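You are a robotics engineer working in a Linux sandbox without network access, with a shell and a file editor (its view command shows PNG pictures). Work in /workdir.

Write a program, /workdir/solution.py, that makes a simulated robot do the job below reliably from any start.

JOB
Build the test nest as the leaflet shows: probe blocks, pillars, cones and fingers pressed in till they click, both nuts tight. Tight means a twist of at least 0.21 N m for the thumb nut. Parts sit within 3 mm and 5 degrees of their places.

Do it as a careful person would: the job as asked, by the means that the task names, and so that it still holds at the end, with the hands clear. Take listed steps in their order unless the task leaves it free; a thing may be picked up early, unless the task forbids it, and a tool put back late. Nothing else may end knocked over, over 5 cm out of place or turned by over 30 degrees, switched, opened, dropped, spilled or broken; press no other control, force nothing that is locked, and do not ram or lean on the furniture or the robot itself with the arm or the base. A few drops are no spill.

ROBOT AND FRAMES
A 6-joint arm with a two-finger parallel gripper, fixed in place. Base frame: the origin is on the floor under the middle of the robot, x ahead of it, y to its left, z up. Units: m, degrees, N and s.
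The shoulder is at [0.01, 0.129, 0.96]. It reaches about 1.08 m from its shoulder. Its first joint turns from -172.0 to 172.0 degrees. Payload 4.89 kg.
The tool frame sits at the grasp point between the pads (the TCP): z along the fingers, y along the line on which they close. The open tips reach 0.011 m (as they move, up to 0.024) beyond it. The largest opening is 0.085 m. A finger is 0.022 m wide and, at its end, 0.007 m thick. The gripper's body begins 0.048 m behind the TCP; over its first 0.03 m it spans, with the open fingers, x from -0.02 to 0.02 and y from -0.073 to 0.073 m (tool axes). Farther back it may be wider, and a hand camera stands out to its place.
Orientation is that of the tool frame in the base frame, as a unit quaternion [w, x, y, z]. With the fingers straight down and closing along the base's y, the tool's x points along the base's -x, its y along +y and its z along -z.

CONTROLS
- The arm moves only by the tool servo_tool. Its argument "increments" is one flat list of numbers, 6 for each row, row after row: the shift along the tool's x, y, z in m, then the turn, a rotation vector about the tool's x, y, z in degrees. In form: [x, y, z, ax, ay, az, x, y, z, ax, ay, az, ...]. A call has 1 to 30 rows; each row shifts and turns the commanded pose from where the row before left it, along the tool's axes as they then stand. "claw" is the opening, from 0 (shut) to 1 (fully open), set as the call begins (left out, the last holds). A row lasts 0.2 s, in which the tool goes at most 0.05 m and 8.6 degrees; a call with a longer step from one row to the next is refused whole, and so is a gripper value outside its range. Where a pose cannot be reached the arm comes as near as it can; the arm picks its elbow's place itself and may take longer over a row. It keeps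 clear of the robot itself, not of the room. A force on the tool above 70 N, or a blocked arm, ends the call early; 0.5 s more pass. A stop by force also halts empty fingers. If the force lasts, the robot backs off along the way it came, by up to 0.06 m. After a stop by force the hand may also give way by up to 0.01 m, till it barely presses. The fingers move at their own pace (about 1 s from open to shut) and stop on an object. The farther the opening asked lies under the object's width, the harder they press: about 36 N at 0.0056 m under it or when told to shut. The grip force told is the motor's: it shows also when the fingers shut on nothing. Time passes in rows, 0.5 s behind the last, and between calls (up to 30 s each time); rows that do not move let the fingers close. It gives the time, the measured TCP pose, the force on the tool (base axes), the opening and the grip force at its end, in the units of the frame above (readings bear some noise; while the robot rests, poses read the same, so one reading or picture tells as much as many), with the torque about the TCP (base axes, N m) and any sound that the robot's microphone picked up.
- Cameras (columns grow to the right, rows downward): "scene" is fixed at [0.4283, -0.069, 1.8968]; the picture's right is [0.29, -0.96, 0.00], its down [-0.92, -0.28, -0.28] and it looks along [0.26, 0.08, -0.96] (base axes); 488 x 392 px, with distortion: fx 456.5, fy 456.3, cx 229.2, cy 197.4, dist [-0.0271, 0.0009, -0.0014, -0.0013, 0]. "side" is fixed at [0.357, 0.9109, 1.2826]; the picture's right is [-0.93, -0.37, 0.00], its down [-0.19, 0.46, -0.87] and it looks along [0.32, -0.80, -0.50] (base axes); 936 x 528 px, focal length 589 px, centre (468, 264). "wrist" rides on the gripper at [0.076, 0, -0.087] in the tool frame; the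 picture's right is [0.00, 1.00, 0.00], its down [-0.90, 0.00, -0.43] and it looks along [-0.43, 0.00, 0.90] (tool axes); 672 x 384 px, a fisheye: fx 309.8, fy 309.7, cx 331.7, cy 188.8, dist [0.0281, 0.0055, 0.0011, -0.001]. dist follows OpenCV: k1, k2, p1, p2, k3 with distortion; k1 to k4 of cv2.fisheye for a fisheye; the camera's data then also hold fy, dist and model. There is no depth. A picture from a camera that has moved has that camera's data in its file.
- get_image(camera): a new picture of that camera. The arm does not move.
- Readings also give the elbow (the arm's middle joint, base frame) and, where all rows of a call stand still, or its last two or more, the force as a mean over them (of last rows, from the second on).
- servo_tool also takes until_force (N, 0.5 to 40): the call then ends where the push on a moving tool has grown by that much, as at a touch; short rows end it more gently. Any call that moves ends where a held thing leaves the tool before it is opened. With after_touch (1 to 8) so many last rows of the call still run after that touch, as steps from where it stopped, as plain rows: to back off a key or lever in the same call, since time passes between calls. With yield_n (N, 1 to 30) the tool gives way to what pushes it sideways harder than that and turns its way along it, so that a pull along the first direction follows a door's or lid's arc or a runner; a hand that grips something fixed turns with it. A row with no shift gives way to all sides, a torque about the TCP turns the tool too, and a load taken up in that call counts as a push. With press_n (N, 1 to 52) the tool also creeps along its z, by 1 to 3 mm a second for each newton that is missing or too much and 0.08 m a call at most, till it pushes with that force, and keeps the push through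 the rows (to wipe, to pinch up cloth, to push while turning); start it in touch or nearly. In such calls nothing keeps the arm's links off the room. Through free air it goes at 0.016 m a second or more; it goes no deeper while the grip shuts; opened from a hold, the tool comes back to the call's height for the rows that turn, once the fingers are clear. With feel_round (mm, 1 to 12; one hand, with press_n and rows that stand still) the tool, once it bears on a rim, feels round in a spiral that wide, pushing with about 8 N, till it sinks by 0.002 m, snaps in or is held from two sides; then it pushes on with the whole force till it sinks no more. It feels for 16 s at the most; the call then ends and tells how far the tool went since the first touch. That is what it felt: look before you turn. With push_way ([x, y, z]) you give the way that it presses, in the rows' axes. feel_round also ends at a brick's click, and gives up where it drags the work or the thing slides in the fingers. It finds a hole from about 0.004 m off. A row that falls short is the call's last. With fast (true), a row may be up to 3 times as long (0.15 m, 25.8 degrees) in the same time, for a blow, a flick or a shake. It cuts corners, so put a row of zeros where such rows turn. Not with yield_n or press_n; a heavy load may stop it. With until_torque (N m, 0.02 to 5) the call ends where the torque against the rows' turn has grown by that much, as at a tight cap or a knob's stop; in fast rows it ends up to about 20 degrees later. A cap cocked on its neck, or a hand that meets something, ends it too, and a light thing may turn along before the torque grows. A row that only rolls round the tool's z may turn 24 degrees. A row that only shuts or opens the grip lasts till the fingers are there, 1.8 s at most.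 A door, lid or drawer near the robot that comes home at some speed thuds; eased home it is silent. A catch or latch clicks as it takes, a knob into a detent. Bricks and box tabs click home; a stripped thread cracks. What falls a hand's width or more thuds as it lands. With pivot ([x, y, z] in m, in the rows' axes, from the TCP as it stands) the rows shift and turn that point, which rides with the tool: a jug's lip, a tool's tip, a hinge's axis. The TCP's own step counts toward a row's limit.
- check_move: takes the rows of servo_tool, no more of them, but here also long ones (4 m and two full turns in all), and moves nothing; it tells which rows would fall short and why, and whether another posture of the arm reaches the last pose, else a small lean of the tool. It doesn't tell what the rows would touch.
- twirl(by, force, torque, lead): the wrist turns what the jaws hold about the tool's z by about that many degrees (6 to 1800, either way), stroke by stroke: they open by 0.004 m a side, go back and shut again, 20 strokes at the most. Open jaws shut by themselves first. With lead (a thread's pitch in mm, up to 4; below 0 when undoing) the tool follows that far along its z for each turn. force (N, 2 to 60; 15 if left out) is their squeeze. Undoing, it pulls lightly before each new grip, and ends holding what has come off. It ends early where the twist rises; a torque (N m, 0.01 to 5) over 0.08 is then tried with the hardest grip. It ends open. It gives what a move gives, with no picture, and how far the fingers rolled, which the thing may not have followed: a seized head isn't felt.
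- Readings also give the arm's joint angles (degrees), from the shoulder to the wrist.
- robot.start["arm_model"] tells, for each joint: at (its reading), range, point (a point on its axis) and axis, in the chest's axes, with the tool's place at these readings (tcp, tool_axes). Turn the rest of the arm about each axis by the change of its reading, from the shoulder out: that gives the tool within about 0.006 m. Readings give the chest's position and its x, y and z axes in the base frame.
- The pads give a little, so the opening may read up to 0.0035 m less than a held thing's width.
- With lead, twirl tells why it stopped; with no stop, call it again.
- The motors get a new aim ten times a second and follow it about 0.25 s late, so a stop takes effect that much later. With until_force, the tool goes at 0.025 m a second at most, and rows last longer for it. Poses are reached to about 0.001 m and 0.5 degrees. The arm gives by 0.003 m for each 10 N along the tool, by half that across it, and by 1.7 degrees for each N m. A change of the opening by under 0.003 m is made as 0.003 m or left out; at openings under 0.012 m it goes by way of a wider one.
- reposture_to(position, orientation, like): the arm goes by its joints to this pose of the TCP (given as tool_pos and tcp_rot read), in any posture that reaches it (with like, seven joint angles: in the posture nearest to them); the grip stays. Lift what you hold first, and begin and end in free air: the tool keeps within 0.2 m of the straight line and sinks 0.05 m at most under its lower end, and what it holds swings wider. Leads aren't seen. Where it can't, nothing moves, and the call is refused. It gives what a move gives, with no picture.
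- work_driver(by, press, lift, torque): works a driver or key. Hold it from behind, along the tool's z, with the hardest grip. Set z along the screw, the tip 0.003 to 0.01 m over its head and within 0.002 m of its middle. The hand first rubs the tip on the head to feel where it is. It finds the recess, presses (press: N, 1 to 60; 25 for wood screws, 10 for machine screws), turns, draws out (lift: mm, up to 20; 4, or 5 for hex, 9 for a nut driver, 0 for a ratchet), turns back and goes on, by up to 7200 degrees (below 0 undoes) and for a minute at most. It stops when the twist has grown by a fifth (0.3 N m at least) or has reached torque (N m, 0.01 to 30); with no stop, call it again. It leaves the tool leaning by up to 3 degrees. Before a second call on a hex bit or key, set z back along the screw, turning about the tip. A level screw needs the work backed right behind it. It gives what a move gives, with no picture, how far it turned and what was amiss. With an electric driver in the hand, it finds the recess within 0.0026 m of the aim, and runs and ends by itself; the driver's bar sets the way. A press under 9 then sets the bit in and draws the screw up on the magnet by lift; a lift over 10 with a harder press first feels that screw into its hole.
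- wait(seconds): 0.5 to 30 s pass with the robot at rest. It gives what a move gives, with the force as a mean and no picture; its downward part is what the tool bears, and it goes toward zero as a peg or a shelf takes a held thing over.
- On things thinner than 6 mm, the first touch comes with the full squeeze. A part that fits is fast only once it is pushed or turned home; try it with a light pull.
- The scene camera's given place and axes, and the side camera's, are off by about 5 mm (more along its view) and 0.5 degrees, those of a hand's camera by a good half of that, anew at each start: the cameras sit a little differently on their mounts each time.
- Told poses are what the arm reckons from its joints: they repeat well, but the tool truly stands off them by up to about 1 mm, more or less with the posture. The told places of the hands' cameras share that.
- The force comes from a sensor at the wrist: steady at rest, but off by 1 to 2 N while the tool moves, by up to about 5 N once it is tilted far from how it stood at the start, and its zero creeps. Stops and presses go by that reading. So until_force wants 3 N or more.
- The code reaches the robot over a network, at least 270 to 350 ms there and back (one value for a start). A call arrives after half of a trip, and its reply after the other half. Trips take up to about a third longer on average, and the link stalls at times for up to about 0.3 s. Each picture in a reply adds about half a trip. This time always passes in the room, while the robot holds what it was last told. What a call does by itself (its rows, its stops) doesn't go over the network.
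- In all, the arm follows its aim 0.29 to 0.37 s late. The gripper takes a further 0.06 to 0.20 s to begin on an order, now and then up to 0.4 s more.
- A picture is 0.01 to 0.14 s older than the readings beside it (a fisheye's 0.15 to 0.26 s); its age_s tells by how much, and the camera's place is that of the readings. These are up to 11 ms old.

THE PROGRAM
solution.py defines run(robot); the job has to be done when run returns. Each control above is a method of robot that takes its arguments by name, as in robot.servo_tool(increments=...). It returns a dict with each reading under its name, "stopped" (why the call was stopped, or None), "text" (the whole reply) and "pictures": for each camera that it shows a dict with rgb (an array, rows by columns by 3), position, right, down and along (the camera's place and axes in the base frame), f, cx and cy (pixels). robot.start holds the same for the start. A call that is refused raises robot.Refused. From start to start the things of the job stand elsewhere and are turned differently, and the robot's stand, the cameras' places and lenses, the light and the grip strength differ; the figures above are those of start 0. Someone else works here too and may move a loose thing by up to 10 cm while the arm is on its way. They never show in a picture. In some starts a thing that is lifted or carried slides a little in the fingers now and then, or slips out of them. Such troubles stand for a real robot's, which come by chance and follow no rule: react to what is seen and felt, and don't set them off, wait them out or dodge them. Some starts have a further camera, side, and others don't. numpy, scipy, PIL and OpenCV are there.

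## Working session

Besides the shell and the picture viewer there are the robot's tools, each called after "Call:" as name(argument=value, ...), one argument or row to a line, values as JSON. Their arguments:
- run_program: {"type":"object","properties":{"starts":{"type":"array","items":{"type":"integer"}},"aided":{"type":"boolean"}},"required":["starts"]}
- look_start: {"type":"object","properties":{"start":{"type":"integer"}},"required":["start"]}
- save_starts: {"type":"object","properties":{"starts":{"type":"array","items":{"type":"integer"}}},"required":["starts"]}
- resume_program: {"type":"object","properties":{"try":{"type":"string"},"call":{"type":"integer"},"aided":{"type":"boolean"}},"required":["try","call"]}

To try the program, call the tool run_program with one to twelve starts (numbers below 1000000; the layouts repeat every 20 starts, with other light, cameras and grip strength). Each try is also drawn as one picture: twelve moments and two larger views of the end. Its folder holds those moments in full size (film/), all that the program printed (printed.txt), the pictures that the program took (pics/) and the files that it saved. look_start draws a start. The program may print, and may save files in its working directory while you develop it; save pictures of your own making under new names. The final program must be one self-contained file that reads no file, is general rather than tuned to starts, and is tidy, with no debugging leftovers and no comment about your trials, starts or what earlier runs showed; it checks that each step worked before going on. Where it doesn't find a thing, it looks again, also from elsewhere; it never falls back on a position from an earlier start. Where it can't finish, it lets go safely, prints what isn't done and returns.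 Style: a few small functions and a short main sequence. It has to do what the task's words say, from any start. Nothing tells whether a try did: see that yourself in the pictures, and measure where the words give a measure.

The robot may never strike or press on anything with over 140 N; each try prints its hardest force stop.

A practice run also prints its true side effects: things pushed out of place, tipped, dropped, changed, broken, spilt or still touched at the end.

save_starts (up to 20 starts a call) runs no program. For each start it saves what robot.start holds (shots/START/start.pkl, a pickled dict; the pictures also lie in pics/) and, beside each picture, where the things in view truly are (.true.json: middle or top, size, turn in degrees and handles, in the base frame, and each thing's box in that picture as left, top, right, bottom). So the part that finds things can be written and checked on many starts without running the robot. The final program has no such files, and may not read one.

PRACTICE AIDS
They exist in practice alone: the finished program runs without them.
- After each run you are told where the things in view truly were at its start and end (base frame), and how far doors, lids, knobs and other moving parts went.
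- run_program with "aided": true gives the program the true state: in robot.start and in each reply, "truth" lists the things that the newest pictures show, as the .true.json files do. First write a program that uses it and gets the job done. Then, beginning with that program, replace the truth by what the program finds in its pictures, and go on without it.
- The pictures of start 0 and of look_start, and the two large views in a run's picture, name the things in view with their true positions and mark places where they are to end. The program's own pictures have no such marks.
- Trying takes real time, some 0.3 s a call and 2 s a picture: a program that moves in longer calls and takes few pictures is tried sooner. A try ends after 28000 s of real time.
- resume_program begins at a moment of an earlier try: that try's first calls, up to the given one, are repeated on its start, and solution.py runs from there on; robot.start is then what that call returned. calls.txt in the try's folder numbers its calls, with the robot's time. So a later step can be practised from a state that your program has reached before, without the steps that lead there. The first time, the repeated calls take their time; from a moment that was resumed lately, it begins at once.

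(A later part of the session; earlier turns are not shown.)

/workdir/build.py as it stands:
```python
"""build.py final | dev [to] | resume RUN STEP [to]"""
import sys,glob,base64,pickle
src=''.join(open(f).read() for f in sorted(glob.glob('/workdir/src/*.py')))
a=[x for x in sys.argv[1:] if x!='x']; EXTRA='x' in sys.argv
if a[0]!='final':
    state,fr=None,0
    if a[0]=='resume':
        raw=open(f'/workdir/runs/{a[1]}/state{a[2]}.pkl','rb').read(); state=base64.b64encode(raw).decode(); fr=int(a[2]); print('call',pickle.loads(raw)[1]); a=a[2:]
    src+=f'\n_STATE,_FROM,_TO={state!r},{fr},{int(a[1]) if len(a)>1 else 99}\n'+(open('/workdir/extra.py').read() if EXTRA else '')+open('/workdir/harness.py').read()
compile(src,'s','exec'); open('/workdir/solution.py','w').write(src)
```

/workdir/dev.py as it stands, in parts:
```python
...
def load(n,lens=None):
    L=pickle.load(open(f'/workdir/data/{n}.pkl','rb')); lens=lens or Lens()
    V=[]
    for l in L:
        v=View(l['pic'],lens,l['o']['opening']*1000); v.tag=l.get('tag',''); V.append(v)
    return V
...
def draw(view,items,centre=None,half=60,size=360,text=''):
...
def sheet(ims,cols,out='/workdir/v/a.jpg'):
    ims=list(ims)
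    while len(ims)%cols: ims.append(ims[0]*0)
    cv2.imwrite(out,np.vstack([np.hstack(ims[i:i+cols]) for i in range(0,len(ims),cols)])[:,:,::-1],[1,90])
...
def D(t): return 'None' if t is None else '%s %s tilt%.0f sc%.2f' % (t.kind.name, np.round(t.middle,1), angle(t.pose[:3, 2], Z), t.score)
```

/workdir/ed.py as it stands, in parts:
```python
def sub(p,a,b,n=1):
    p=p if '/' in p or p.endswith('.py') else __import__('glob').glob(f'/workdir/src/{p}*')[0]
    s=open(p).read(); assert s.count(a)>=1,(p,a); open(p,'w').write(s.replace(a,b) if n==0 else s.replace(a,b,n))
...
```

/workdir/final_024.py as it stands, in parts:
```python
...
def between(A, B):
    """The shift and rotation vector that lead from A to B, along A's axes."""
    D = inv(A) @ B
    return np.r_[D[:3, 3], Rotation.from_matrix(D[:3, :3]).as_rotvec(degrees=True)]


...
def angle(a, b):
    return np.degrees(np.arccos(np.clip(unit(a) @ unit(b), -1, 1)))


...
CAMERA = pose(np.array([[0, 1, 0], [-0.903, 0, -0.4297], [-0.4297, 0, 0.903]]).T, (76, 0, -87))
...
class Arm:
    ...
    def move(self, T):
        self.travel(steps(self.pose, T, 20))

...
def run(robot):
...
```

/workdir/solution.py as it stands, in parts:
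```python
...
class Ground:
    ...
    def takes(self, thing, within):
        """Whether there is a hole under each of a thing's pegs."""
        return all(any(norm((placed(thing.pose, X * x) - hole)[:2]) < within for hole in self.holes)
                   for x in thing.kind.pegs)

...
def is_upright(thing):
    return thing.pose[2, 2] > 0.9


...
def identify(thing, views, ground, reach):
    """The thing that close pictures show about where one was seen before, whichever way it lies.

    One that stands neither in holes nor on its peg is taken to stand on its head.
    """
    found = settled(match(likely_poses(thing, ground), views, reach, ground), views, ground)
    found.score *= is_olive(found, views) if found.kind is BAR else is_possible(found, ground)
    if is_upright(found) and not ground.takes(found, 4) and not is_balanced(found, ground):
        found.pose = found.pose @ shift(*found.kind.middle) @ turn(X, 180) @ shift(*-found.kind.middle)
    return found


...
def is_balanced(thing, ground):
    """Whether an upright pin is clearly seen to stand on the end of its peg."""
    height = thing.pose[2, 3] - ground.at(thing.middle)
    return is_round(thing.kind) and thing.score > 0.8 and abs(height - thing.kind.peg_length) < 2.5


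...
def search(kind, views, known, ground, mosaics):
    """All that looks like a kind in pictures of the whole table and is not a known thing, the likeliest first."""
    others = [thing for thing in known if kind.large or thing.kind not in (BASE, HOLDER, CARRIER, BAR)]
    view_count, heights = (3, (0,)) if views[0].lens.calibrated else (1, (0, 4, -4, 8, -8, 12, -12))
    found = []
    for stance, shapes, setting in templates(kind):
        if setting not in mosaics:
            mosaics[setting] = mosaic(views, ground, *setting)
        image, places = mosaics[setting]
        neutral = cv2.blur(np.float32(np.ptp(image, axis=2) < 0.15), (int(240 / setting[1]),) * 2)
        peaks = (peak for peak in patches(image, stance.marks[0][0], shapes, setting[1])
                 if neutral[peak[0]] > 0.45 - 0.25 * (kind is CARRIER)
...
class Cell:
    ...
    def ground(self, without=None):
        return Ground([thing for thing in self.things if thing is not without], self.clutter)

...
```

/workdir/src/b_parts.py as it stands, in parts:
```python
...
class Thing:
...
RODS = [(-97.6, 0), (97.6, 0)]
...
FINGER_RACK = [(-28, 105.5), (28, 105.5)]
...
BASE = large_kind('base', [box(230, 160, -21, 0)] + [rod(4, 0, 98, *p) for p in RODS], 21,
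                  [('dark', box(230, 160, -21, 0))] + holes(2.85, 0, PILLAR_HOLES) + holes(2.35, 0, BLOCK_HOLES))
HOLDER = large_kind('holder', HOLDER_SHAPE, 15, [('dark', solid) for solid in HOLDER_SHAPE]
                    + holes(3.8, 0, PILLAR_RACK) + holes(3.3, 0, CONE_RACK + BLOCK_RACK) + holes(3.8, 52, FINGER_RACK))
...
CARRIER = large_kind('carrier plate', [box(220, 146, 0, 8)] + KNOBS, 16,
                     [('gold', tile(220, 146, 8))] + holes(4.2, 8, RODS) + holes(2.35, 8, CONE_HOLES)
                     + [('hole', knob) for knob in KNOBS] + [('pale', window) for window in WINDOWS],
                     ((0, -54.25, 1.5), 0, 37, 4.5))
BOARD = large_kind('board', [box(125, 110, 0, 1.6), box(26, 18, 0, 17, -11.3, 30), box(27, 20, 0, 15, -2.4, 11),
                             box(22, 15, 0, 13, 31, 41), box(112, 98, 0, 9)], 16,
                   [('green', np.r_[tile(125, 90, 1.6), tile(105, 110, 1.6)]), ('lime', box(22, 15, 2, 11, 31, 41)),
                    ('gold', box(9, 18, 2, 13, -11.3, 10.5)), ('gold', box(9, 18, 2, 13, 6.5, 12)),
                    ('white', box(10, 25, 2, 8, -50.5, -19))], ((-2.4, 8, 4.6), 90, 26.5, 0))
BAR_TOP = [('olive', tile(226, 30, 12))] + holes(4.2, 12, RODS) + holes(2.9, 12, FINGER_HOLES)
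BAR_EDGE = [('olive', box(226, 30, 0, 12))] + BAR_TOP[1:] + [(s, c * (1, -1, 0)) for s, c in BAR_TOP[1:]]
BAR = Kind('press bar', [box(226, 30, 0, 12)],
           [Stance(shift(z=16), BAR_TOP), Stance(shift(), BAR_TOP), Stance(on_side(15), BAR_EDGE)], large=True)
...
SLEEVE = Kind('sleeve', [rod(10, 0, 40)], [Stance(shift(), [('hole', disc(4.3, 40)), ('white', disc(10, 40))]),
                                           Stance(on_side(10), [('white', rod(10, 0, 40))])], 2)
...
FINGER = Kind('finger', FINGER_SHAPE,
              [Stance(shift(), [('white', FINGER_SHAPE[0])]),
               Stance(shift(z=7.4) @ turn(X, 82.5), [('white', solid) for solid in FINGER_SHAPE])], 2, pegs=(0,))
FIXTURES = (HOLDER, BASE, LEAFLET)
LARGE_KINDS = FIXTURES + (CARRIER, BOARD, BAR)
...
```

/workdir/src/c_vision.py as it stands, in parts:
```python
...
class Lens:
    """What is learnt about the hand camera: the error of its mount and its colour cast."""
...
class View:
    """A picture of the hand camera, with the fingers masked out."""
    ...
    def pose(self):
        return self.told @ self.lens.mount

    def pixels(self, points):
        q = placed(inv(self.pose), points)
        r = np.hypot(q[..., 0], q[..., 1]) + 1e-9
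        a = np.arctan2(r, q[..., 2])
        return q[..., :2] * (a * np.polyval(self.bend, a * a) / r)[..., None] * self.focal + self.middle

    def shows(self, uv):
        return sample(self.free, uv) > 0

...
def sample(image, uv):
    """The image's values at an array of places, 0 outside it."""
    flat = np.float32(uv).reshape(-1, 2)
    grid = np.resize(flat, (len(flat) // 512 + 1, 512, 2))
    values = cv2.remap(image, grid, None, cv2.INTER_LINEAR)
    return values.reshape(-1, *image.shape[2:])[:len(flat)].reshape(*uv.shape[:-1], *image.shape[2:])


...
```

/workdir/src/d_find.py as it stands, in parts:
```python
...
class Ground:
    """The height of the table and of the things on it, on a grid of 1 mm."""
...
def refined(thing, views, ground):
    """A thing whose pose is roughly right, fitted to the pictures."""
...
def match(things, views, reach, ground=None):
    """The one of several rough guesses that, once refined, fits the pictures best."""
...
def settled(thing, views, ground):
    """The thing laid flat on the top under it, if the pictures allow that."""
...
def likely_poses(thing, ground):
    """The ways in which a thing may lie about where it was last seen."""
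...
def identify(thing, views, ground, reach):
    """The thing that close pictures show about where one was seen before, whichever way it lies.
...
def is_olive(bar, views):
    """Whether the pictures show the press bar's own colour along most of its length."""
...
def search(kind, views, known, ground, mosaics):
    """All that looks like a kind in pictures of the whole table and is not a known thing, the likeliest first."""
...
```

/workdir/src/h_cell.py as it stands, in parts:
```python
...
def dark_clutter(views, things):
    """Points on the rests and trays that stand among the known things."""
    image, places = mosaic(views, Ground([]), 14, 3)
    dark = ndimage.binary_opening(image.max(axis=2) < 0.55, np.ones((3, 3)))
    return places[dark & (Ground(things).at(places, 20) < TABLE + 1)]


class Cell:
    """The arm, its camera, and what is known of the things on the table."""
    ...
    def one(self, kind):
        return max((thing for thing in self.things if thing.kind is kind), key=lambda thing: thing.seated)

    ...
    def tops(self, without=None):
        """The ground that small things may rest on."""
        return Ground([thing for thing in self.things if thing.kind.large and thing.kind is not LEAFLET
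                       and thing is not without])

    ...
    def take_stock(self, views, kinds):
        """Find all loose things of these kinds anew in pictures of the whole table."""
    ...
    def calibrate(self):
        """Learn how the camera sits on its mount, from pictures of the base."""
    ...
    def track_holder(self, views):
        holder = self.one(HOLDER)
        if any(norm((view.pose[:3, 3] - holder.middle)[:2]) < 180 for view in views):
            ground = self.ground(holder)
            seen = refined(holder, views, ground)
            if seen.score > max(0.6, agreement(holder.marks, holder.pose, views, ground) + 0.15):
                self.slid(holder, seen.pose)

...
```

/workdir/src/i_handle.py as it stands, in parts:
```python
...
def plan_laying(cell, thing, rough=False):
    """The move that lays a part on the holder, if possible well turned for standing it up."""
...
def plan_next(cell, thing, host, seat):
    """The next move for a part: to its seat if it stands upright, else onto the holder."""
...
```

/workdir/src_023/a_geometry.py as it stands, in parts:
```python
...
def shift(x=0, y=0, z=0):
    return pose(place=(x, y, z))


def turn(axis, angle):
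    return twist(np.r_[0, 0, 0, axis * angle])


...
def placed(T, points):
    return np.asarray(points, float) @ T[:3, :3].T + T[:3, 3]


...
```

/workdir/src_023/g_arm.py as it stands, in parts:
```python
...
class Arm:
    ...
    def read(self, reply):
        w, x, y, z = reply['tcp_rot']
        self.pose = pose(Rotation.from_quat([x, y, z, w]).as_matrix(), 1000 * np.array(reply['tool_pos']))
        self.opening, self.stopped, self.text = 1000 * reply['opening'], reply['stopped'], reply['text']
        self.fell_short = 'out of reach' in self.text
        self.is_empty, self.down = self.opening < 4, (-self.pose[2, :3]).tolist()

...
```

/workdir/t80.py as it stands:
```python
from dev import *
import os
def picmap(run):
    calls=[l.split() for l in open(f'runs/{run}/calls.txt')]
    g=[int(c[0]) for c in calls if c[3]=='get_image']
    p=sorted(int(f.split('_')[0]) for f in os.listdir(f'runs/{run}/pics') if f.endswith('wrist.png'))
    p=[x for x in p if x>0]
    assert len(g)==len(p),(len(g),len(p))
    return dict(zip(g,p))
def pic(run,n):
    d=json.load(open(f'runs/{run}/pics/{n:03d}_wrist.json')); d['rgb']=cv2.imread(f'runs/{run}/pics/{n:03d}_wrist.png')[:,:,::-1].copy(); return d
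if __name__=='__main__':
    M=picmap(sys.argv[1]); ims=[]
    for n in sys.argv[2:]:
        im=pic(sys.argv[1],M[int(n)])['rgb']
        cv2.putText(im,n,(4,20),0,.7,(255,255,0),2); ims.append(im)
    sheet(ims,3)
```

```bash
cd /workdir; export OMP_NUM_THREADS=1; cat > rp.py <<'E'
from t80 import *
class Replay:
    def __init__(s,run):
        s.run=run; s.M=picmap(run); s.calls=sorted(s.M)
        c=s.cell=Cell.__new__(Cell); c.lens=Lens(); c.things,c.hints,c.clutter,c.misses,c.held=[],[],(),[],None
    def views(s,calls,opening=0): return [View(pic(s.run,s.M[n]),s.cell.lens,opening) for n in calls]
    def after(s,n,k): return [m for m in s.calls if m>=n][:k]
    def scan(s,n):
        V=s.views(s.after(n,18))
        t=np.median([np.percentile(v.rgb[40:230,100:570],70,axis=(0,1)) for v in V],axis=0); s.cell.lens.tint=t/t.mean(); return V
    def boot(s,k=8):
        c=s.cell; V=s.scan(0); c.take_stock(V,FIXTURES)
        c.look_around=lambda t: s.views(s.calls[18:18+k]); c.calibrate()
        c.take_stock(V,LARGE_KINDS)
        for kind in FIXTURES: c.one(kind).seated=True
        c.clutter=dark_clutter(V,c.things); return V
E
cat > t81.py <<'E'
from rp import *
R=Replay('024_start158'); V=R.boot(); c=R.cell
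for t in c.things: print(D(t))
pickle.dump((c.lens.mount,c.lens.tint,[(t.kind.name,t.pose) for t in c.things],c.clutter),open('data/b158.pkl','wb'))
bar=c.one(BAR); c.things.remove(bar)
W=R.views([671,673]); bar=identify(bar,W,c.tops(),9); print('edge',D(bar),bar.pose[:3,:3].round(2).tolist())
c.things.append(bar)
mv=plan_laying(c,bar); G=mv.host.pose@mv.goal; t=replace(bar,pose=G); print('goal',D(t),G[:3,:3].round(2).tolist(), mv.grasp.worth)
c.things.remove(bar)
W=R.views([688,690]); tops=c.tops()
f=settled(match(likely_poses(t,tops),W,9,tops),W,tops); print('id',D(f),is_olive(f,W))
T=shift(503,358,762)@turn(Z,-90)@shift(z=-6)
g=refined(Thing(BAR,BAR_TOP,T),W,tops); print('true',D(g),is_olive(g,W))
print([D(x) for x in search(BAR,W,c.things,Ground([]),{})[:3]])
sheet([draw(w,[(x.marks,x.pose)]) for x in (t,f,g) for w in W],2)
E
timeout 500 python t81.py
```

```text
base [615.6  77.1 750.5] tilt0 sc0.84
holder [555.4 359.  747.5] tilt0 sc0.82
leaflet [869.5  67.8 871.4] tilt0 sc0.80
carrier plate [ 487.9 -210.2  758.6] tilt1 sc0.76
board [ 659.  -135.2  756.8] tilt1 sc0.71
press bar [405.9  43.3 749.5] tilt96 sc0.60
edge press bar [407.8  41.6 755. ] tilt90 sc0.86 [[-0.03, -0.0, 1.0], [1.0, -0.0, 0.03], [-0.0, 1.0, 0.0]]
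goal press bar [515.4 359.  770.3] tilt130 sc0.86 [[-0.0, 0.64, 0.77], [1.0, 0.0, 0.0], [0.0, 0.77, -0.64]] 0.9465859447538122
id press bar [502.7 357.4 761.4] tilt0 sc0.89 True
true press bar [502.5 357.4 761.7] tilt1 sc0.88 True
[]
```

```bash
cd /workdir; export OMP_NUM_THREADS=1; cat > t82.py <<'E'
from rp import *
R=Replay('024_start158'); c=R.cell
c.lens.mount,c.lens.tint,L,c.clutter=pickle.load(open('data/b158.pkl','rb')); c.lens.calibrated=True
c.things=[Thing(KINDS[n],KINDS[n].stances[0].marks,T,1,True) for n,T in L if n!='press bar']
base=c.one(BASE); c.one(CARRIER).pose=base.pose@shift(z=25); c.one(BOARD).pose=base.pose@shift(z=33)
for p in RODS: c.things.append(Thing(SLEEVE,SLEEVE.stances[0].marks,base.pose@shift(*p,33),1,True))
H=c.one(HOLDER).pose
for p in FINGER_RACK: c.things.append(Thing(FINGER,FINGER.stances[0].marks,H@shift(*p,52)))
W=R.views([688,690]); tops=c.tops()
G=pose(np.array([[-0.0, 0.6428, 0.766], [1.0, 0.0, 0.0], [0.0, 0.766, -0.6428]])); G=shift(*(np.array([515.4,359,770.3])-placed(G,BAR.middle)))@G
rng=np.random.default_rng(0)
for flip in (np.eye(4),turn(Z,180),turn(X,180),turn(Y,180)):
  for k in range(4):
    t=Thing(BAR,BAR_EDGE,shift(*rng.normal(0,.7,3)*(k>0))@G@shift(*BAR.middle)@flip@shift(*-BAR.middle))
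    f=identify(t,W,tops,9); c.things.append(f)
    mv=plan_next(c,f,BASE,shift(z=73)); c.things.remove(f)
    print(D(t),'->',D(f),mv and (mv.finish.__name__,round(mv.grasp.worth,2)))
E
timeout 500 python t82.py; cat src/g_arm.py src/e_reach.py
```

```text
press bar [515.4 359.  770.3] tilt130 sc1.00 -> press bar [502.7 357.4 761.4] tilt0 sc0.89 ('lower_on', np.float64(1.0))
press bar [515.5 358.6 770.6] tilt130 sc1.00 -> press bar [502.7 357.4 761.4] tilt0 sc0.89 ('lower_on', np.float64(1.0))
press bar [516.3 359.7 769.8] tilt130 sc1.00 -> press bar [502.6 357.5 761.9] tilt1 sc0.89 ('lower_on', np.float64(1.0))
press bar [514.5 358.6 770.3] tilt130 sc1.00 -> press bar [502.7 357.4 761.4] tilt0 sc0.89 ('lower_on', np.float64(1.0))
press bar [515.4 359.  770.3] tilt130 sc1.00 -> press bar [502.7 357.4 761.4] tilt0 sc0.89 ('lower_on', np.float64(1.0))
press bar [514.9 358.6 770.1] tilt130 sc1.00 -> press bar [502.7 357.4 761.4] tilt0 sc0.89 ('lower_on', np.float64(1.0))
press bar [515.7 359.7 770.2] tilt130 sc1.00 -> press bar [502.7 357.4 761.4] tilt0 sc0.89 ('lower_on', np.float64(1.0))
press bar [516.4 358.5 770.5] tilt130 sc1.00 -> press bar [502.7 357.4 761.4] tilt0 sc0.89 ('lower_on', np.float64(1.0))
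press bar [515.4 359.  770.3] tilt50 sc1.00 -> press bar [502.7 357.4 761.4] tilt0 sc0.89 ('lower_on', np.float64(1.0))
press bar [514.8 358.7 770.5] tilt50 sc1.00 -> press bar [502.4 357.5 762.1] tilt4 sc0.89 ('lower_on', np.float64(1.0))
press bar [514.7 358.9 770.2] tilt50 sc1.00 -> press bar [502.7 357.4 761.4] tilt0 sc0.89 ('lower_on', np.float64(1.0))
press bar [515.8 359.2 770.5] tilt50 sc1.00 -> press bar [502.7 357.4 761.4] tilt0 sc0.89 ('lower_on', np.float64(1.0))
press bar [515.4 359.  770.3] tilt50 sc1.00 -> press bar [502.7 357.4 761.4] tilt0 sc0.89 ('lower_on', np.float64(1.0))
press bar [516.4 358.1 771.4] tilt50 sc1.00 -> press bar [502.7 357.4 761.4] tilt0 sc0.89 ('lower_on', np.float64(1.0))
press bar [516.3 359.5 770.5] tilt50 sc1.00 -> press bar [502.7 357.4 761.4] tilt0 sc0.89 ('lower_on', np.float64(1.0))
press bar [515.2 360.  771.7] tilt50 sc1.00 -> press bar [502.7 357.4 761.4] tilt0 sc0.89 ('lower_on', np.float64(1.0))


# ------------------------------------------------------------------ moving the arm

NUT_PITCH, NUT_TORQUE = 1.25, 0.3


class Setback(Exception):
    """Something went otherwise than planned."""


class Unfinished(Exception):
    """The job cannot be brought any further."""


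class Arm:
    def __init__(self, robot):
        self.robot = robot
        self.read(robot.start)

    def read(self, reply):
        w, x, y, z = reply['tcp_rot']
        self.pose = pose(Rotation.from_quat([x, y, z, w]).as_matrix(), 1000 * np.array(reply['tool_pos']))
        self.opening, self.stopped, self.text = 1000 * reply['opening'], reply['stopped'], reply['text']
        self.fell_short = 'out of reach' in self.text
        self.is_empty, self.down = self.opening < 4, (-self.pose[2, :3]).tolist()

    def call(self, control, **arguments):
        try:
            reply = getattr(self.robot, control)(**arguments)
        except self.robot.Refused as refusal:
            raise Setback(f'{control} was refused: {refusal}')
        self.read(reply)
        return reply

    def follow(self, poses, **options):
        """Pass through these poses. Tells whether the arm got to the end without a stop."""
        rows = [between(A, B) / (1000, 1000, 1000, 1, 1, 1) for A, B in zip([self.pose] + poses, poses)]
        for i in range(0, len(rows), 30):
            self.call('servo_tool', increments=np.ravel(rows[i:i + 30]).tolist(), **options)
            if self.stopped or self.fell_short:
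                return False
        return True

    def travel(self, poses):
        if not self.follow(poses):
            raise Setback(f'the arm was stopped on its way: {self.stopped or "out of reach"}')

    def move(self, T):
        self.travel(steps(self.pose, T, 20))

    def feel_to(self, T, force=5, pace=3):
        """Move gently to a pose, or until something is touched. Tells whether something was."""
        return not self.follow(steps(self.pose, T, pace), until_force=force)

    def press(self, force, feel=4):
        """Press straight down, feeling round for the hole. Tells whether it clicked."""
        self.call('servo_tool', increments=[0.0] * 12, press_n=force, push_way=self.down, feel_round=feel)
        return 'snap' in self.text or 'click' in self.text

    def wiggle(self, radius):
        """Circle while pressing down lightly. Unlike feeling round, this keeps the hand from tipping."""
        circle = [placed(turn(Z, 60 * i), X * radius * min(i / 8, 1, (18 - i) / 3)) for i in range(1, 19)]
        self.follow([shift(*place) @ self.pose for place in circle], press_n=4, push_way=self.down)

    def twirl(self, by):
        """Turn a nut along its thread. Tells how far it went, and whether it has become tight."""
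        reply = self.call('twirl', by=by, force=20, torque=NUT_TORQUE, lead=np.sign(by) * NUT_PITCH)
        return reply['fingers rolled'], 'rose to the torque' in self.text

    def grip(self, opening):
        self.call('servo_tool', increments=[0.0] * 18, claw=min(opening / 85, 1))


# ------------------------------------------------------------------ where the arm can go

SHOULDER = np.array([60.0, 0, 960])
UPPER_ARM, FOREARM, SIDESTEP, WRIST, HAND = 425, 392, 134, 100, 242
JOINT_SHELLS = np.array([np.r_[disc(45, -depth), disc(20, -depth)] for depth in (100, 95, 80, 70)])
NO_LOAD = np.zeros((1, 3))
JOINT_RANGES = np.array([(-167, 167), (-92, 109), (10, 161), (-63, 270), (11, 169), (-173, 173)])


def arm_plane(pan):
    """The normal of the plane that the arm bends in, and the direction in it at an angle from upright."""
    out = np.array([np.cos(pan), np.sin(pan), 0])
    return np.array([-out[1], out[0], 0]), lambda a: np.sin(a) * out + np.cos(a) * Z


def linkage(joints):
    """The tool's pose at these joint angles, and the middles of the joints from the elbow on."""
    pan, lift, elbow, bend, swing, roll = np.radians(joints)
    side, ray = arm_plane(pan)
    ahead, up = ray(lift + elbow - bend + np.pi / 2), ray(lift + elbow - bend)
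    links = UPPER_ARM * ray(lift), FOREARM * ray(lift + elbow), SIDESTEP * side, WRIST * ahead
    chain = SHOULDER + np.cumsum(links, axis=0)
    z = np.cos(swing) * side - np.sin(swing) * up
    x = -np.cos(roll) * ahead - np.sin(roll) * np.cross(z, ahead)
    return pose(np.c_[x, np.cross(z, x), z], chain[-1] + HAND * z), chain


def joints_for(T):
    """The joint angles for a tool pose, elbow up."""
    x, z = T[:3, 0], T[:3, 2]
    wrist = T[:3, 3] - HAND * z - SHOULDER
    pan = np.arctan2(wrist[1], wrist[0]) - np.arcsin(min(SIDESTEP / np.hypot(*wrist[:2]), 1))
    side, ray = arm_plane(pan)
    pitch = np.arctan2(-z @ ray(np.pi / 2), -z[2])
    ahead = ray(pitch + np.pi / 2)
    far, high = (wrist - WRIST * ahead) @ np.c_[ray(np.pi / 2), Z]
    stretch = (far ** 2 + high ** 2 - UPPER_ARM ** 2 - FOREARM ** 2) / (2 * UPPER_ARM * FOREARM)
    elbow = np.arccos(np.clip(stretch, -1, 1))
    lift = np.arctan2(far, high) - np.arctan2(FOREARM * np.sin(elbow), UPPER_ARM + FOREARM * np.cos(elbow))
    return np.degrees([pan, lift, elbow, lift + elbow - pitch, np.arccos(np.clip(z @ side, -1, 1)),
                       np.arctan2(-x @ np.cross(z, ahead), -x @ ahead)])


def in_reach(T, spare=0):
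    joints = joints_for(T)
    return ((joints > JOINT_RANGES[:, 0] + spare) & (joints < JOINT_RANGES[:, 1] - spare)).all()


def raised(T, height):
    return shift(z=height) @ T


def steps(A, B, length):
    """Poses on the straight way from A to B, at most that far apart."""
    way = between(A, B)
    count = int(max(norm(way[:3]) / length, norm(way[3:]) / 8)) + 1
    return [A @ twist(way * (i + 1) / count) for i in range(count)]


def swing(A, B, length, straight):
    """Poses on the way from A to B, at most that far apart, turned as if all joints turned evenly.

    The tool goes straight, or else along the arc that those joints give.
    """
    first, last = joints_for(A), joints_for(B)
    count = int(abs(last - first).max() * 6 / length) // 2 + 1
    while True:
        poses = [linkage(joints)[0] for joints in np.linspace(first, last, count + 1)[1:]]
        if straight:
            poses = [pose(T[:3, :3], place) for T, place in zip(poses, np.linspace(A[:3, 3], B[:3, 3], count + 1)[1:])]
        ways = np.array([between(*pair) for pair in zip([A] + poses, poses)])
        excess = max(norm(ways[:, :3], axis=1).max() / length, norm(ways[:, 3:], axis=1).max() / min(length / 3.5, 8))
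        if excess <= 1:
            return poses
        count = int(count * excess) + 1


def is_clear(ground, T, opening, spread):
    """Whether the arm reaches a pose and stands free in it, the finger pads by that much to all sides."""
    if not in_reach(T):
        return False
    pads, links, body = hand_points(round(opening))
    return (ground.clearance(placed(T, pads), spread) > -1.5 and ground.clearance(placed(T, links), spread + 3) > 2
            and ground.clearance(placed(T, body), 15) > 4
            and ground.clearance((linkage(joints_for(T))[1][:, None] + JOINT_SHELLS).reshape(-1, 3), 25) > 0)


def is_roomy(ground, T, opening, load):
    """Whether the hand and its load can pass through a pose with room to spare."""
    return in_reach(T) and is_clear(ground, raised(T, -15), opening, 12) and ground.clearance(placed(T, load), 12) > 15


def exits(ground, T, opening, load):
    """Poses with room to spare that a straight line leads to from T, the nearest first."""
    inward = unit((SHOULDER - T[:3, 3]) * (1, 1, 0))
    for rise, pulls in [(r, (0, r / 2, r)) for r in (0, 25, 50, 80, 120, 170, 230)] + [(200, (200,))]:
        for pull in pulls:
            U = shift(*inward * pull + Z * rise) @ T
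            if in_reach(U) and all(is_clear(ground, P, opening, 2) and ground.clearance(placed(P, load), 2) > 0
                                   for P in (steps(T, U, 10) if pull else ())):
                if is_roomy(ground, U, opening, load):
                    yield U
                break


def route(ground, start, goal, opening, load):
    """Poses that lead from start to goal and clear everything, or None. A load goes slowly and, if it can, straight."""
    pairs = product(exits(ground, start, opening, load), exits(ground, goal, opening, load))
    pairs = sorted(pairs, key=lambda pair: norm(pair[0] - start) + norm(pair[1] - goal))
    pace, manners = (47, [False]) if load is NO_LOAD else (20, [True, False])
    for straight, (A, B) in product(manners, pairs):
        if all(is_roomy(ground, T, opening, load) for T in swing(A, B, 20, straight)):
            return steps(start, A, pace) + swing(A, B, pace, straight) + steps(B, goal, min(pace, 30))
    return None
```

```bash
cd /workdir; export OMP_NUM_THREADS=1; awk '{printf "%s", substr($4,1,1)}' runs/024_start158/calls.txt | fold -w 100 | nl -v0 -i100; cat >> t82.py <<'E'
E
cat > t83.py <<'E'
exec(open('t82.py').read().split('rng=')[0])
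t=Thing(BAR,BAR_EDGE,G); t0=time.process_time(); f=identify(t,W,tops,9); print('identify',time.process_time()-t0)
for view in W:
    line=f.middle + np.arange(-105, 106, 5)[:, None] * f.pose[:3, 0]
    uv = view.pixels(line)
    red, green, blue = (sample(view.rgb, uv) / view.lens.tint)[view.shows(uv)].T
    print(((green > 1.02 * red) & (green > 1.08 * blue)).mean(), np.round(green/red,2)[::4], np.round(green/blue,2)[::4])
t0=time.process_time(); c.things.append(t); c.track_holder(W); print('track',time.process_time()-t0,D(t),D(c.one(HOLDER))); c.things.remove(t)
t0=time.process_time(); search(BAR,W,c.things,Ground([]),{}); print('search',time.process_time()-t0)
c.things.append(f);t0=time.process_time(); plan_next(c,f,BASE,shift(z=73)); print('plan',time.process_time()-t0)
print([w.told[:3,3].round(1) for w in W],[w.told[:3,2].round(3) for w in W])
E
timeout 500 python t83.py; cat extra.py | head -60
```

```text
     0	ssgsgsgsgsgsgsgsgsgsgsgsgsgsgsgsgsgsgsssgsgsgsgsgsgsgsgssgsgssssssssgssssssgsgssssssgssssssgsgssssss
   100	sgssssssgsgssssssgssssssgsgsssssssgssssssgsgssssssgsssssssgsgssssssgssssssgsgsssssssgssssssgsgssssss
   200	gssssssgsgssssssgssssssgsgsssssssgssssssgsgssssssgssssssgsgsssssssgssssssgsgssssssgssssssgsgssssssgs
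   300	sssssgsgssssssgsssssssgsgssssssgssssssgsgsgsgsgsgsgsgssgsgssssssgssssssssssgsgssgsgsssssssgssssssgsg
   400	ssssssgssssssgsgssssssgsssssgssssssgsgsssssssgssssssgsgssssssgssssssgsgssssssgssssssgsgssssssgssssss
   500	gsgssssssgssssssgsgssssssgssssssgsgssgsgssgsgssgsgssssssgssssssgsgsssssssgssssssgsgssssssgssssssgsgs
   600	sssssgssssssgsgssgsgsssssssgssssssssgsgsssssssgssssssgsgsgsgsgsgsgsgssgsgsssssssgssssssgsgsssgsgssgs
   700	gssgsgssgsgssgsgsgsgsgsgsgsgsgsgsgsgsgsgsgsgsgsgsssgsgssgsgssgsgssgsgssgsgsgsgsgsgsgsgsgsgsgsgsgsgsg
   800	sgsgsgsssgsgssgsgssgsgssgsgsgsgsgsgsgsgsgsgsgsgsgsgsgsgsgsgsssgsgssgsgssgsgs
identify 0.21951724399999994
0.6904761904761905 [1.04 1.04 1.05 1.07 1.05 1.03 1.05 1.27 1.04 1.04 1.07] [1.08 1.08 1.12 1.19 1.1  1.08 1.1  1.53 1.08 1.12 1.23]
1.0 [1.09 1.1  1.11 1.11 1.11 1.11 1.11 1.49 1.1  1.11 1.1 ] [1.36 1.35 1.41 1.37 1.41 1.4  1.4  2.22 1.39 1.43 1.34]
track 0.10344910000000007 press bar [515.4 359.  770.3] tilt130 sc1.00 holder [555.4 359.  747.5] tilt0 sc1.00
search 1.940521495
plan 0.3633485600000004
[array([ 559.8,  361.4, 1010.2]), array([ 469.2,  354.3, 1010.2])] [array([-0.01,  0.14, -0.99]), array([-0.01,  0.14, -0.99])]

_NUTS=[]
_let_go=let_go
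def let_go(cell, move, seated):
    if move.thing.kind is NUT and seated: _NUTS.append(cell.arm.pose)
    return _let_go(cell, move, seated)
_install0=install
def install(cell, kind, *a):
    _install0(cell, kind, *a)
    if cell.seated(FINGER)==2:
        arm=cell.arm
        for T in _NUTS:
            arm.grip(38); cell.go(raised(T,40),cell.ground()); arm.move(T)
            r=arm.call('twirl',by=90,force=20,torque=0.21,lead=1.25)
            print('RECHECK',r['fingers rolled'],r['text'].replace('\n',' | ')[-330:])
            arm.grip(38); arm.move(raised(T,45))
```

```bash
cd /workdir; export OMP_NUM_THREADS=1; cat > full.py <<'E'
"""Replays a recorded try's pictures through a build of the program: python full.py RUN FILE"""
import sys,time,pickle,json,os,cv2,numpy as np
run_,path=sys.argv[1:3]
exec(open(path).read())
np.set_printoptions(precision=1,suppress=True,linewidth=200)
calls=[l.split() for l in open(f'runs/{run_}/calls.txt')]
g=[int(c[0]) for c in calls if c[3]=='get_image']
p=[x for x in sorted(int(f.split('_')[0]) for f in os.listdir(f'runs/{run_}/pics') if f.endswith('wrist.png')) if x>0]
Q=list(zip(g,p)); ST={'w':None,'n':0}
def D(t): return 'None' if t is None else '%s %s tilt%.0f sc%.2f' % (t.kind.name, np.round(t.middle,1), angle(t.pose[:3, 2], Z), t.score)
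def getpic(n):
    d=json.load(open(f'runs/{run_}/pics/{n:03d}_wrist.json')); d['rgb']=cv2.imread(f'runs/{run_}/pics/{n:03d}_wrist.png')[:,:,::-1].copy(); return d
def init(s,robot):
    v=View(getpic(0),Lens(),85); s.pose=v.told@inv(CAMERA); s.opening=85; s.is_empty=False; s.stopped=None; s.fell_short=False; s.text=''
def follow(s,poses,**o): s.pose=poses[-1]; return True
def grip(s,o): s.opening=max(o,ST['w'] or 0); s.is_empty=s.opening<4
def press(s,*a,**k): return True
Arm.__init__,Arm.follow,Arm.grip,Arm.press=init,follow,grip,press
Arm.twirl=lambda s,by:(2300,True)
def picture(s):
    c,n=Q.pop(0); ST['n']=c; v=View(getpic(n),s.lens,s.arm.opening); T=v.told@inv(CAMERA)
    if norm(between(T,s.arm.pose))>5: print('  off at',c,between(T,s.arm.pose))
    s.arm.pose=T; return v
Cell.picture=picture
_pick,_let,_insp,_cm=pick,let_go,Cell.inspect,choose_move
def pick(cell,move): ST['w']=move.grasp.width-1; _pick(cell,move)
def let_go(cell,move,seated): ST['w']=None; return _let(cell,move,seated)
def inspect(s,t,*a,**k):
    b=D(t)
    if t.kind is BAR: pickle.dump((s.lens.mount,s.lens.tint,[(x.kind.name,x.pose,x.score,x.seated) for x in s.things],s.clutter,t.pose,t.marks,s.arm.pose),open(f'data/full_{ST["n"]}.pkl','wb'))
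    r=_insp(s,t,*a,**k); print(ST['n'],b,'->',D(r),flush=True); return r
def choose_move(cell,thing,*a):
    m=_cm(cell,thing,*a); print('   move',m and (m.finish.__name__,round(m.grasp.worth,2))); return m
Cell.inspect=inspect
_adv=advance
def advance(cell,*a):
    if ST['n']>int(sys.argv[3]): sys.exit()
    _adv(cell,*a)
_sv=Cell.survey
def survey(s,*a):
    if ST['n']>int(sys.argv[3]): sys.exit()
    _sv(s,*a); print([D(t) for t in s.things])
Cell.survey=survey
run(None)
E
timeout 560 python full.py 024_start158 final_024.py 700 2>&1 | cut -c1-900 | tail -130
```

```text
   move ('set_down', np.float64(0.97))
194 pillar [550.4 359.  761.9] tilt90 sc1.00 -> pillar [550.4 359.4 762. ] tilt90 sc0.84
   move ('set_down', np.float64(0.82))
210 pillar [515.5 284.  767.5] tilt0 sc1.00 -> pillar [515.9 283.3 767.4] tilt0 sc0.82
   move ('press_in', np.float64(1.0))
226 pillar [516.5 507.3 745.8] tilt87 sc0.83 -> pillar [517.1 507.2 746.8] tilt90 sc0.83
   move ('set_down', np.float64(0.84))
243 pillar [515.5 284.  767.5] tilt0 sc1.00 -> pillar [515.2 282.6 767.3] tilt0 sc0.83
   move ('press_in', np.float64(1.0))
259 pillar [402.9 215.1 744.6] tilt96 sc0.83 -> pillar [402.6 214.8 746.5] tilt90 sc0.84
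   move ('set_down', np.float64(0.73))
276 pillar [515.5 284.  767.5] tilt0 sc1.00 -> pillar [515.7 283.3 767.3] tilt0 sc0.82
   move ('press_in', np.float64(1.0))
292 pillar [701.2 234.4 745.3] tilt95 sc0.81 -> pillar [701.3 234.1 746.9] tilt90 sc0.79
   move ('set_down', np.float64(0.98))
308 pillar [550.4 359.  762. ] tilt90 sc1.00 -> pillar [545.7 357.5 761.9] tilt90 sc0.71
   move ('set_down', np.float64(0.84))
325 pillar [515.5 284.  767.5] tilt0 sc1.00 -> pillar [515.7 282.8 767.3] tilt0 sc0.81
   move ('press_in', np.float64(1.0))
358 carrier plate [ 487.9 -210.2  758.6] tilt1 sc0.76 -> carrier plate [ 488.2 -210.4  758.6] tilt0 sc0.81
   move ('lower_on', 1.0)
378 carrier plate [615.6  77.1 790. ] tilt0 sc1.00 -> carrier plate [615.5  76.7 788.4] tilt0 sc0.67
383 cone [455.5 204.3 745.8] tilt90 sc0.72 -> cone [455.5 204.1 745.8] tilt90 sc0.71
   move ('set_down', np.float64(0.83))
400 cone [550.4 359.  761. ] tilt90 sc1.00 -> cone [549.5 357.6 760.9] tilt90 sc0.95
   move ('set_down', np.float64(0.07))
416 cone [515.4 384.  765. ] tilt0 sc1.00 -> cone [514.6 384.4 765. ] tilt0 sc0.93
   move ('press_in', np.float64(0.54))
  off at 429 [-115.  -269.5   24.8   -3.4   17.3   24. ]
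  off at 436 [ 0.8 70.9  0.   0.1 -0.1 -0. ]
436 cone [497.7 -35.1 746. ] tilt90 sc0.61 -> None
  off at 438 [516.8 100.7 164.3   3.   -0.1  -9.1]
  off at 446 [-174.  -115.3   -8.8  -21.8    7.5  143.2]
  off at 453 [450.7 -82.3 158.5 -47.2   0.3 149.9]
  off at 455 [ 428.  -213.7  146.8  -46.8   -0.   150.5]
455 cone [496.6 -36.3 746. ] tilt90 sc0.69 -> cone [550.3 358.9 760.8] tilt90 sc0.94
455 cone [698.8 498.9 745.7] tilt90 sc0.61 -> cone [550.3 358.9 760.8] tilt90 sc0.94
   move ('set_down', np.float64(0.07))
471 cone [515.4 384.  765. ] tilt0 sc1.00 -> cone [514.8 384.3 764.8] tilt0 sc0.93
   move ('press_in', np.float64(0.54))
  off at 485 [-171.1 -437.5  -50.2    2.3    0.4   -7. ]
  off at 487 [-158.2 -439.7  -50.3    2.4   -0.    -6.5]
  off at 494 [-140.3  -87.3  -10.4  -17.7   11.3  113.5]
  off at 501 [-153.8  -91.3  -31.9  -35.2    0.3  112.2]
501 cone [699.1 498.5 745.9] tilt90 sc0.81 -> None
501 cone [436.8  99.2 742.4] tilt91 sc0.53 -> None
  off at 503 [ 345.5 -126.7  115.   -16.6    0.3   52.5]
  off at 510 [132.9  36.8 273.3 -58.5 -42.9  61. ]
510 cone [437.3  61.5 753.9] tilt89 sc0.51 -> None
  off at 517 [-218.1  -71.5  -48.2   15.4   -0.1  -49.3]
  off at 519 [-166.   -96.9  -32.5   15.6   -0.1  -49.8]
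  off at 526 [ 324.5  138.5    6.9   16.3   12.2 -105.3]
  off at 533 [226.3 337.4  48.3  25.2  -0.1 -79.8]
533 cone [515.8 383.6 764.8] tilt0 sc0.93 -> None
533 cone [757.4 413.9 745.6] tilt91 sc0.51 -> None
  off at 535 [ 20.9 -42.6   5.5   1.5   0.1  -4.1]
  off at 538 [ 41.1 -23.2  30.1  29.6   0.1 -93.5]
538 cone [437.1 132.1 743. ] tilt89 sc0.50 -> None
  off at 540 [-104.4  -73.1  -20.7    8.2   -0.   -25.5]
  off at 543 [-20.1  75.    0.9  -0.8   0.2   2.5]
  off at 545 [ 35.3  49.  -41.7  -1.5   0.2   4.6]
  off at 548 [-361.6 -141.8 -173.7   -7.3   -0.3   24. ]
548 cone [557.1  31.5 803.2] tilt0 sc0.91 -> cone [555.8  31.5 803.8] tilt0 sc0.88
548 cone [437.2  42.2 747.8] tilt89 sc0.49 -> cone [555.8  31.5 803.8] tilt0 sc0.88
   move ('press_in', np.float64(0.54))
  off at 550 [-315.9 -225.8 -126.9   23.8   -5.2 -154.8]
  off at 557 [  32.5   51.1  -33.3   23.2    5.4 -151.8]
  off at 564 [ 102.8   27.7   23.8   45.2    0.3 -143. ]
564 cone [548.5 359.3 769.6] tilt90 sc0.54 -> None
  off at 566 [-179.2 -313.3  -47.6    1.5    0.2   -5.7]
  off at 574 [150.1   6.2 316.8 -97.7 -23.5 102.7]
574 cone [441.6  70.2 754.2] tilt90 sc0.60 -> None
  off at 581 [ -32.   248.5 -146.7   13.1   -0.1  -41.7]
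  off at 583 [  76.3  -21.3 -112.9    0.3    0.4   -1.5]
  off at 590 [ 180.3   40.1 -124.4   11.3   15.2  -72.7]
  off at 597 [155.3 -97.  -28.    1.8   0.1  -5.3]
  off at 599 [ -33.9 -247.9  -88.8    4.     0.1  -12.3]
  off at 606 [ 212.2 -576.6 -109.7  -16.5   11.8  109. ]
  off at 613 [  52.3 -467.1  -22.6   14.3    0.1  -44.9]
  off at 615 [  12.9 -382.6  -34.2    0.6    0.    -1.1]
  off at 618 [136.5 384.  -99.9   8.9   0.3 -28.2]
  off at 620 [257.7 497.9 -62.5  14.3   0.3 -45.5]
  off at 628 [ -6.5 193.2 -50.7  -1.1  17.3   5.5]
  off at 637 [ 445.8 -713.1   -3.7   17.6    0.2  -55.5]
  off at 639 [ 559.2 -676.5   32.7    6.5   -0.2  -20. ]
Trying again: no free way leads there.
  off at 647 [ 166.7  -21.5  -43.1   43.8  -32.7 -170.5]
  off at 654 [  4.6 -68.   85.7 -31.2  -6.5  21.1]
  off at 656 [ 42.7  40.8 -59.6   3.  -12.6  63.2]
  off at 658 [-63.4 -45.5  84.6 -14.5  23.7  26.2]
  off at 660 [116.8 -39.8 -29.1 -29.7 -21.5  52.6]
  off at 662 [-42.   21.4  71.8  13.8   6.1  35.5]
  off at 664 [  34.2 -115.1  -28.6  -38.5   12.7   50.1]
  off at 666 [ 33.2   4.   75.4  -2.8 -23.4  30.1]
  off at 668 [ -44.  -244.1   60.5   26.1    0.   -82.1]
  off at 671 [ 231.9 -205.2  113.5   26.     0.4  -83. ]
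  off at 673 [167.   87.8 110.6  14.4  -0.4 -46.5]
  off at 681 [ 471.8 -103.2   54.7    3.7  -42.  -134.9]
681 cone [619.9 -56.  759.9] tilt90 sc0.65 -> None
681 cone [548.8 357.8 773.2] tilt90 sc0.56 -> None
  off at 688 [-183.2   99.5 -120.5   13.6   -0.1  -43.8]
  off at 690 [  3.5  -4.5 -61.6   0.8  -0.   -3. ]
  off at 694 [ -61.   851.4 -116.4   13.     0.   -41. ]
  off at 696 [ -54.6  510.3 -116.4   -3.6    0.    11.6]
  off at 699 [-333.7  151.5 -183.6  -33.6    0.2  105.9]
  off at 701 [-179.3  143.8 -136.4  -20.1   -0.1   63.6]
  off at 704 [-162.6  -88.  -130.     4.8   -0.   -16.4]
  off at 706 [-341.4  -83.1 -186.7    9.8    0.2  -29.9]
  off at 709 [-502.   177.3 -233.6   12.1    0.2  -39.4]
  off at 711 [-698.9  135.7 -295.5    8.6    0.2  -28.1]
  off at 714 [-634.5  508.4 -204.2   30.9   -0.4  -99.5]
  off at 716 [-491.7  660.2 -153.9   39.1    0.  -124.2]
  off at 718 [-477.7  442.8 -144.6   47.7    0.4 -153.3]
  off at 720 [-330.7  -83.2 -104.2   28.6   -0.   -91.2]
  off at 722 [-124.6 -345.3  -38.6   18.8   -0.   -60. ]
  off at 724 [-397.3 -608.3 -123.4  -25.1    0.1   80.3]
  off at 726 [-690.9 -459.8 -221.3  -17.3   -0.3   56.2]
  off at 728 [-495.3 -668.9 -150.   -35.1    0.3  113.2]
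['base [615.6  77.1 750.5] tilt0 sc0.84', 'holder [555.4 359.  747.5] tilt0 sc0.82', 'leaflet [869.5  67.8 871.4] tilt0 sc0.80', 'red block [629.9 118.5 771.5] tilt0 sc1.00', 'yellow block [640.6  45.2 771.5] tilt0 sc1.00', 'blue block [587.8  74.5 771.5] tilt0 sc1.00', 'pillar [666.3 160.  773.5] tilt0 sc1.00', 'pillar [680.5   4.7 773.5] tilt0 sc1.00', 'pillar [550.8 149.5 773.5] tilt0 sc1.00', 'pillar [565.   -5.9 773.5] tilt0 sc1.00', 'carrier plate [615.6  77.1 790. ] tilt0 sc1.00', 'cone [673.3 122.5 804. ] tilt0 sc1.00', 'cone [639.3 148.5 804. ] tilt0 sc1.00', 'cone [558.   31.7 804. ] tilt0 sc1.00', 'press bar [ 503.8 -611.1  728.1] tilt84 sc0.44', 'thumb nut [ 684.  -257.3  753.3] tilt7 sc0.87', 'thumb nut [ 732.7 -412.6  745.4] tilt11 sc0.83', 'finger [659.5 387.5 811.9] tilt3 sc0.94', 'finger [659.7 331.5 812.1] tilt3 sc0.93', 'cone [659.   51.9 800.9] tilt80 sc0.52']
  off at 730 [ -54.7 -143.9   82.    -3.    -0.     8.9]
  off at 732 [ 29.3 129.4 107.5   2.8   0.5  -8.4]
732 cone [659.   51.9 800.9] tilt80 sc0.52 -> None
  off at 734 [288.7 184.2 188.2  10.1   0.1 -31.9]
  off at 736 [597.5 -69.6 287.4  23.   -0.3 -74. ]
  off at 738 [-21.9  60.  150.3 -18.4   8.1  28.8]
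  off at 740 [-215.1  254.7   82.5  -22.6    7.1   40.4]
740 cone [ 902.1 -577.1  758.8] tilt90 sc0.53 -> cone [666.3  31.  815.1] tilt90 sc0.65
740 cone [588.7 124.6 800.3] tilt83 sc0.48 -> cone [666.3  31.  815.1] tilt90 sc0.65
   move ('set_down', np.float64(0.83))
  off at 742 [ 176.4 -464.5  222.1  -26.7   -0.9  174.3]
```

```bash
cd /workdir; export OMP_NUM_THREADS=1; python - <<'E'
s=open('full.py').read()
s=s.replace("""    if norm(between(T,s.arm.pose))>5: print""","""    if norm(between(T,s.arm.pose))>20 and Q and norm(between(View(getpic(Q[0][1]),s.lens,0).told@inv(CAMERA),s.arm.pose))<20:
        print('  skip',c); return picture(s)
    if norm(between(T,s.arm.pose))>5: print""")
open('full.py','w').write(s)
E
timeout 560 python full.py 024_start158 final_024.py 700 2>&1 | cut -c1-600 | awk '/^41[0-9] /{f=1} f' | head -90
```

```text
416 cone [515.4 384.  765. ] tilt0 sc1.00 -> cone [514.6 384.4 765. ] tilt0 sc0.93
   move ('press_in', np.float64(0.54))
  skip 429
438 cone [497.7 -35.1 746. ] tilt90 sc0.61 -> cone [496.4 -36.3 745.6] tilt90 sc0.78
   move ('set_down', np.float64(0.83))
455 cone [550.4 359.  761. ] tilt90 sc1.00 -> cone [550.3 358.9 760.8] tilt90 sc0.94
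   move ('set_down', np.float64(0.07))
471 cone [515.4 384.  765. ] tilt0 sc1.00 -> cone [514.8 384.3 764.8] tilt0 sc0.93
   move ('press_in', np.float64(0.54))
487 cone [698.8 498.9 745.7] tilt90 sc0.61 -> cone [699.1 498.6 745.9] tilt90 sc0.81
   move ('set_down', np.float64(0.83))
503 cone [550.4 359.  761. ] tilt90 sc1.00 -> cone [546.5 359.6 761. ] tilt90 sc0.94
   move ('set_down', np.float64(0.07))
519 cone [515.4 384.  765. ] tilt0 sc1.00 -> cone [515.8 383.6 764.8] tilt0 sc0.93
   move ('press_in', np.float64(0.54))
540 cone [529.8  80.1 759.8] tilt90 sc0.54 -> None
540 cone [436.8  99.2 742.4] tilt91 sc0.53 -> None
545 cone [437.3  61.5 753.9] tilt89 sc0.51 -> None
550 cone [757.4 413.9 745.6] tilt91 sc0.51 -> cone [757.3 412.1 745.8] tilt90 sc0.82
   move ('set_down', np.float64(0.83))
566 cone [550.4 359.  761. ] tilt90 sc1.00 -> cone [550.5 360.1 760.9] tilt90 sc0.93
   move ('set_down', np.float64(0.07))
583 cone [515.4 384.  765. ] tilt0 sc1.00 -> cone [514.9 384.5 764.8] tilt0 sc0.93
   move ('press_in', np.float64(0.54))
599 board [ 659.  -135.2  756.8] tilt1 sc0.71 -> board [ 658.8 -136.2  756.9] tilt1 sc0.78
   move ('lower_on', 1.0)
615 board [615.6  77.1 794.8] tilt0 sc1.00 -> board [615.1  76.4 794.9] tilt0 sc0.61
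620 sleeve [ 553.1 -372.3  758.7] tilt1 sc0.90 -> sleeve [ 553.  -372.6  759.4] tilt0 sc0.93
   move ('lower_on', np.float64(1.0))
639 sleeve [ 902.7 -268.5  758.9] tilt2 sc0.79 -> sleeve [ 901.4 -269.1  759.6] tilt0 sc0.94
   move ('lower_on', np.float64(1.0))
673 press bar [405.9  43.3 749.5] tilt96 sc0.60 -> press bar [407.8  41.6 755. ] tilt90 sc0.86
   move ('set_down', np.float64(0.95))
690 press bar [515.4 359.  770.3] tilt130 sc1.00 -> press bar [502.7 357.4 761.4] tilt180 sc0.89
   move None
696 press bar [ 449.4 -620.2  735.3] tilt27 sc0.40 -> None
701 press bar [ 780.4 -605.3  754.4] tilt102 sc0.38 -> None
706 press bar [ 445.1 -592.2  754. ] tilt25 sc0.34 -> None
711 press bar [ 603.  -614.5  755. ] tilt25 sc0.31 -> None
```

```bash
cd /workdir; export OMP_NUM_THREADS=1; cp -r src src_024; cat ed.py; python - <<'E'
from ed import *
sub('d_','''    One that stands neither in holes nor on its peg is taken to stand on its head.
    """''','''    One that stands neither in holes nor on its peg is taken to stand on its head. The bar's top is its upper face.
    """''')
sub('d_','''    if is_upright(found) and not ground.takes(found, 4) and not is_balanced(found, ground):
        found.pose''','''    on_head = is_upright(found) and not ground.takes(found, 4) and not is_balanced(found, ground)
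    if on_head or found.kind is BAR and found.pose[2, 2] < 0:
        found.pose''')
sub('d_','''    others = [thing for thing in known if kind.large or thing.kind not in (BASE, HOLDER, CARRIER, BAR)]
''','''    may_lie_on = () if kind in FIXTURES else (HOLDER,) if kind.large else (BASE, HOLDER, CARRIER, BAR)
    others = [thing for thing in known if thing.kind not in may_lie_on]
''')
E
python build.py final; awk 'length>120' solution.py; timeout 500 python full.py 024_start158 solution.py 691 2>&1 | cut -c1-300 | awk '/^673 /{f=1} f' | head -8
```

```text
def sub(p,a,b,n=1):
    p=p if '/' in p or p.endswith('.py') else __import__('glob').glob(f'/workdir/src/{p}*')[0]
    s=open(p).read(); assert s.count(a)>=1,(p,a); open(p,'w').write(s.replace(a,b) if n==0 else s.replace(a,b,n))
def cut(p,a,b,new):
    p=p if '/' in p or p.endswith('.py') else __import__('glob').glob(f'/workdir/src/{p}*')[0]
    s=open(p).read(); i=s.index(a); j=s.index(b,i) if b else len(s); open(p,'w').write(s[:i]+new+s[j:])
673 press bar [405.9  43.3 749.5] tilt84 sc0.60 -> press bar [407.8  41.6 755. ] tilt90 sc0.86
   move ('set_down', np.float64(0.95))
690 press bar [515.4 359.  770.3] tilt130 sc1.00 -> press bar [502.7 357.4 761.4] tilt0 sc0.89
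   move ('lower_on', np.float64(1.0))
  off at 694 [-174.1  723.9  -83.3  -13.7  -13.7   89.6]
  off at 696 [-112.6  584.2 -145.   -26.6   -0.    84.9]
  off at 699 [-539.2  -94.9 -257.6   49.5   -0.5 -157.2]
  off at 701 [  26.4 -203.3   14.6    7.5   10.    -2.5]
```

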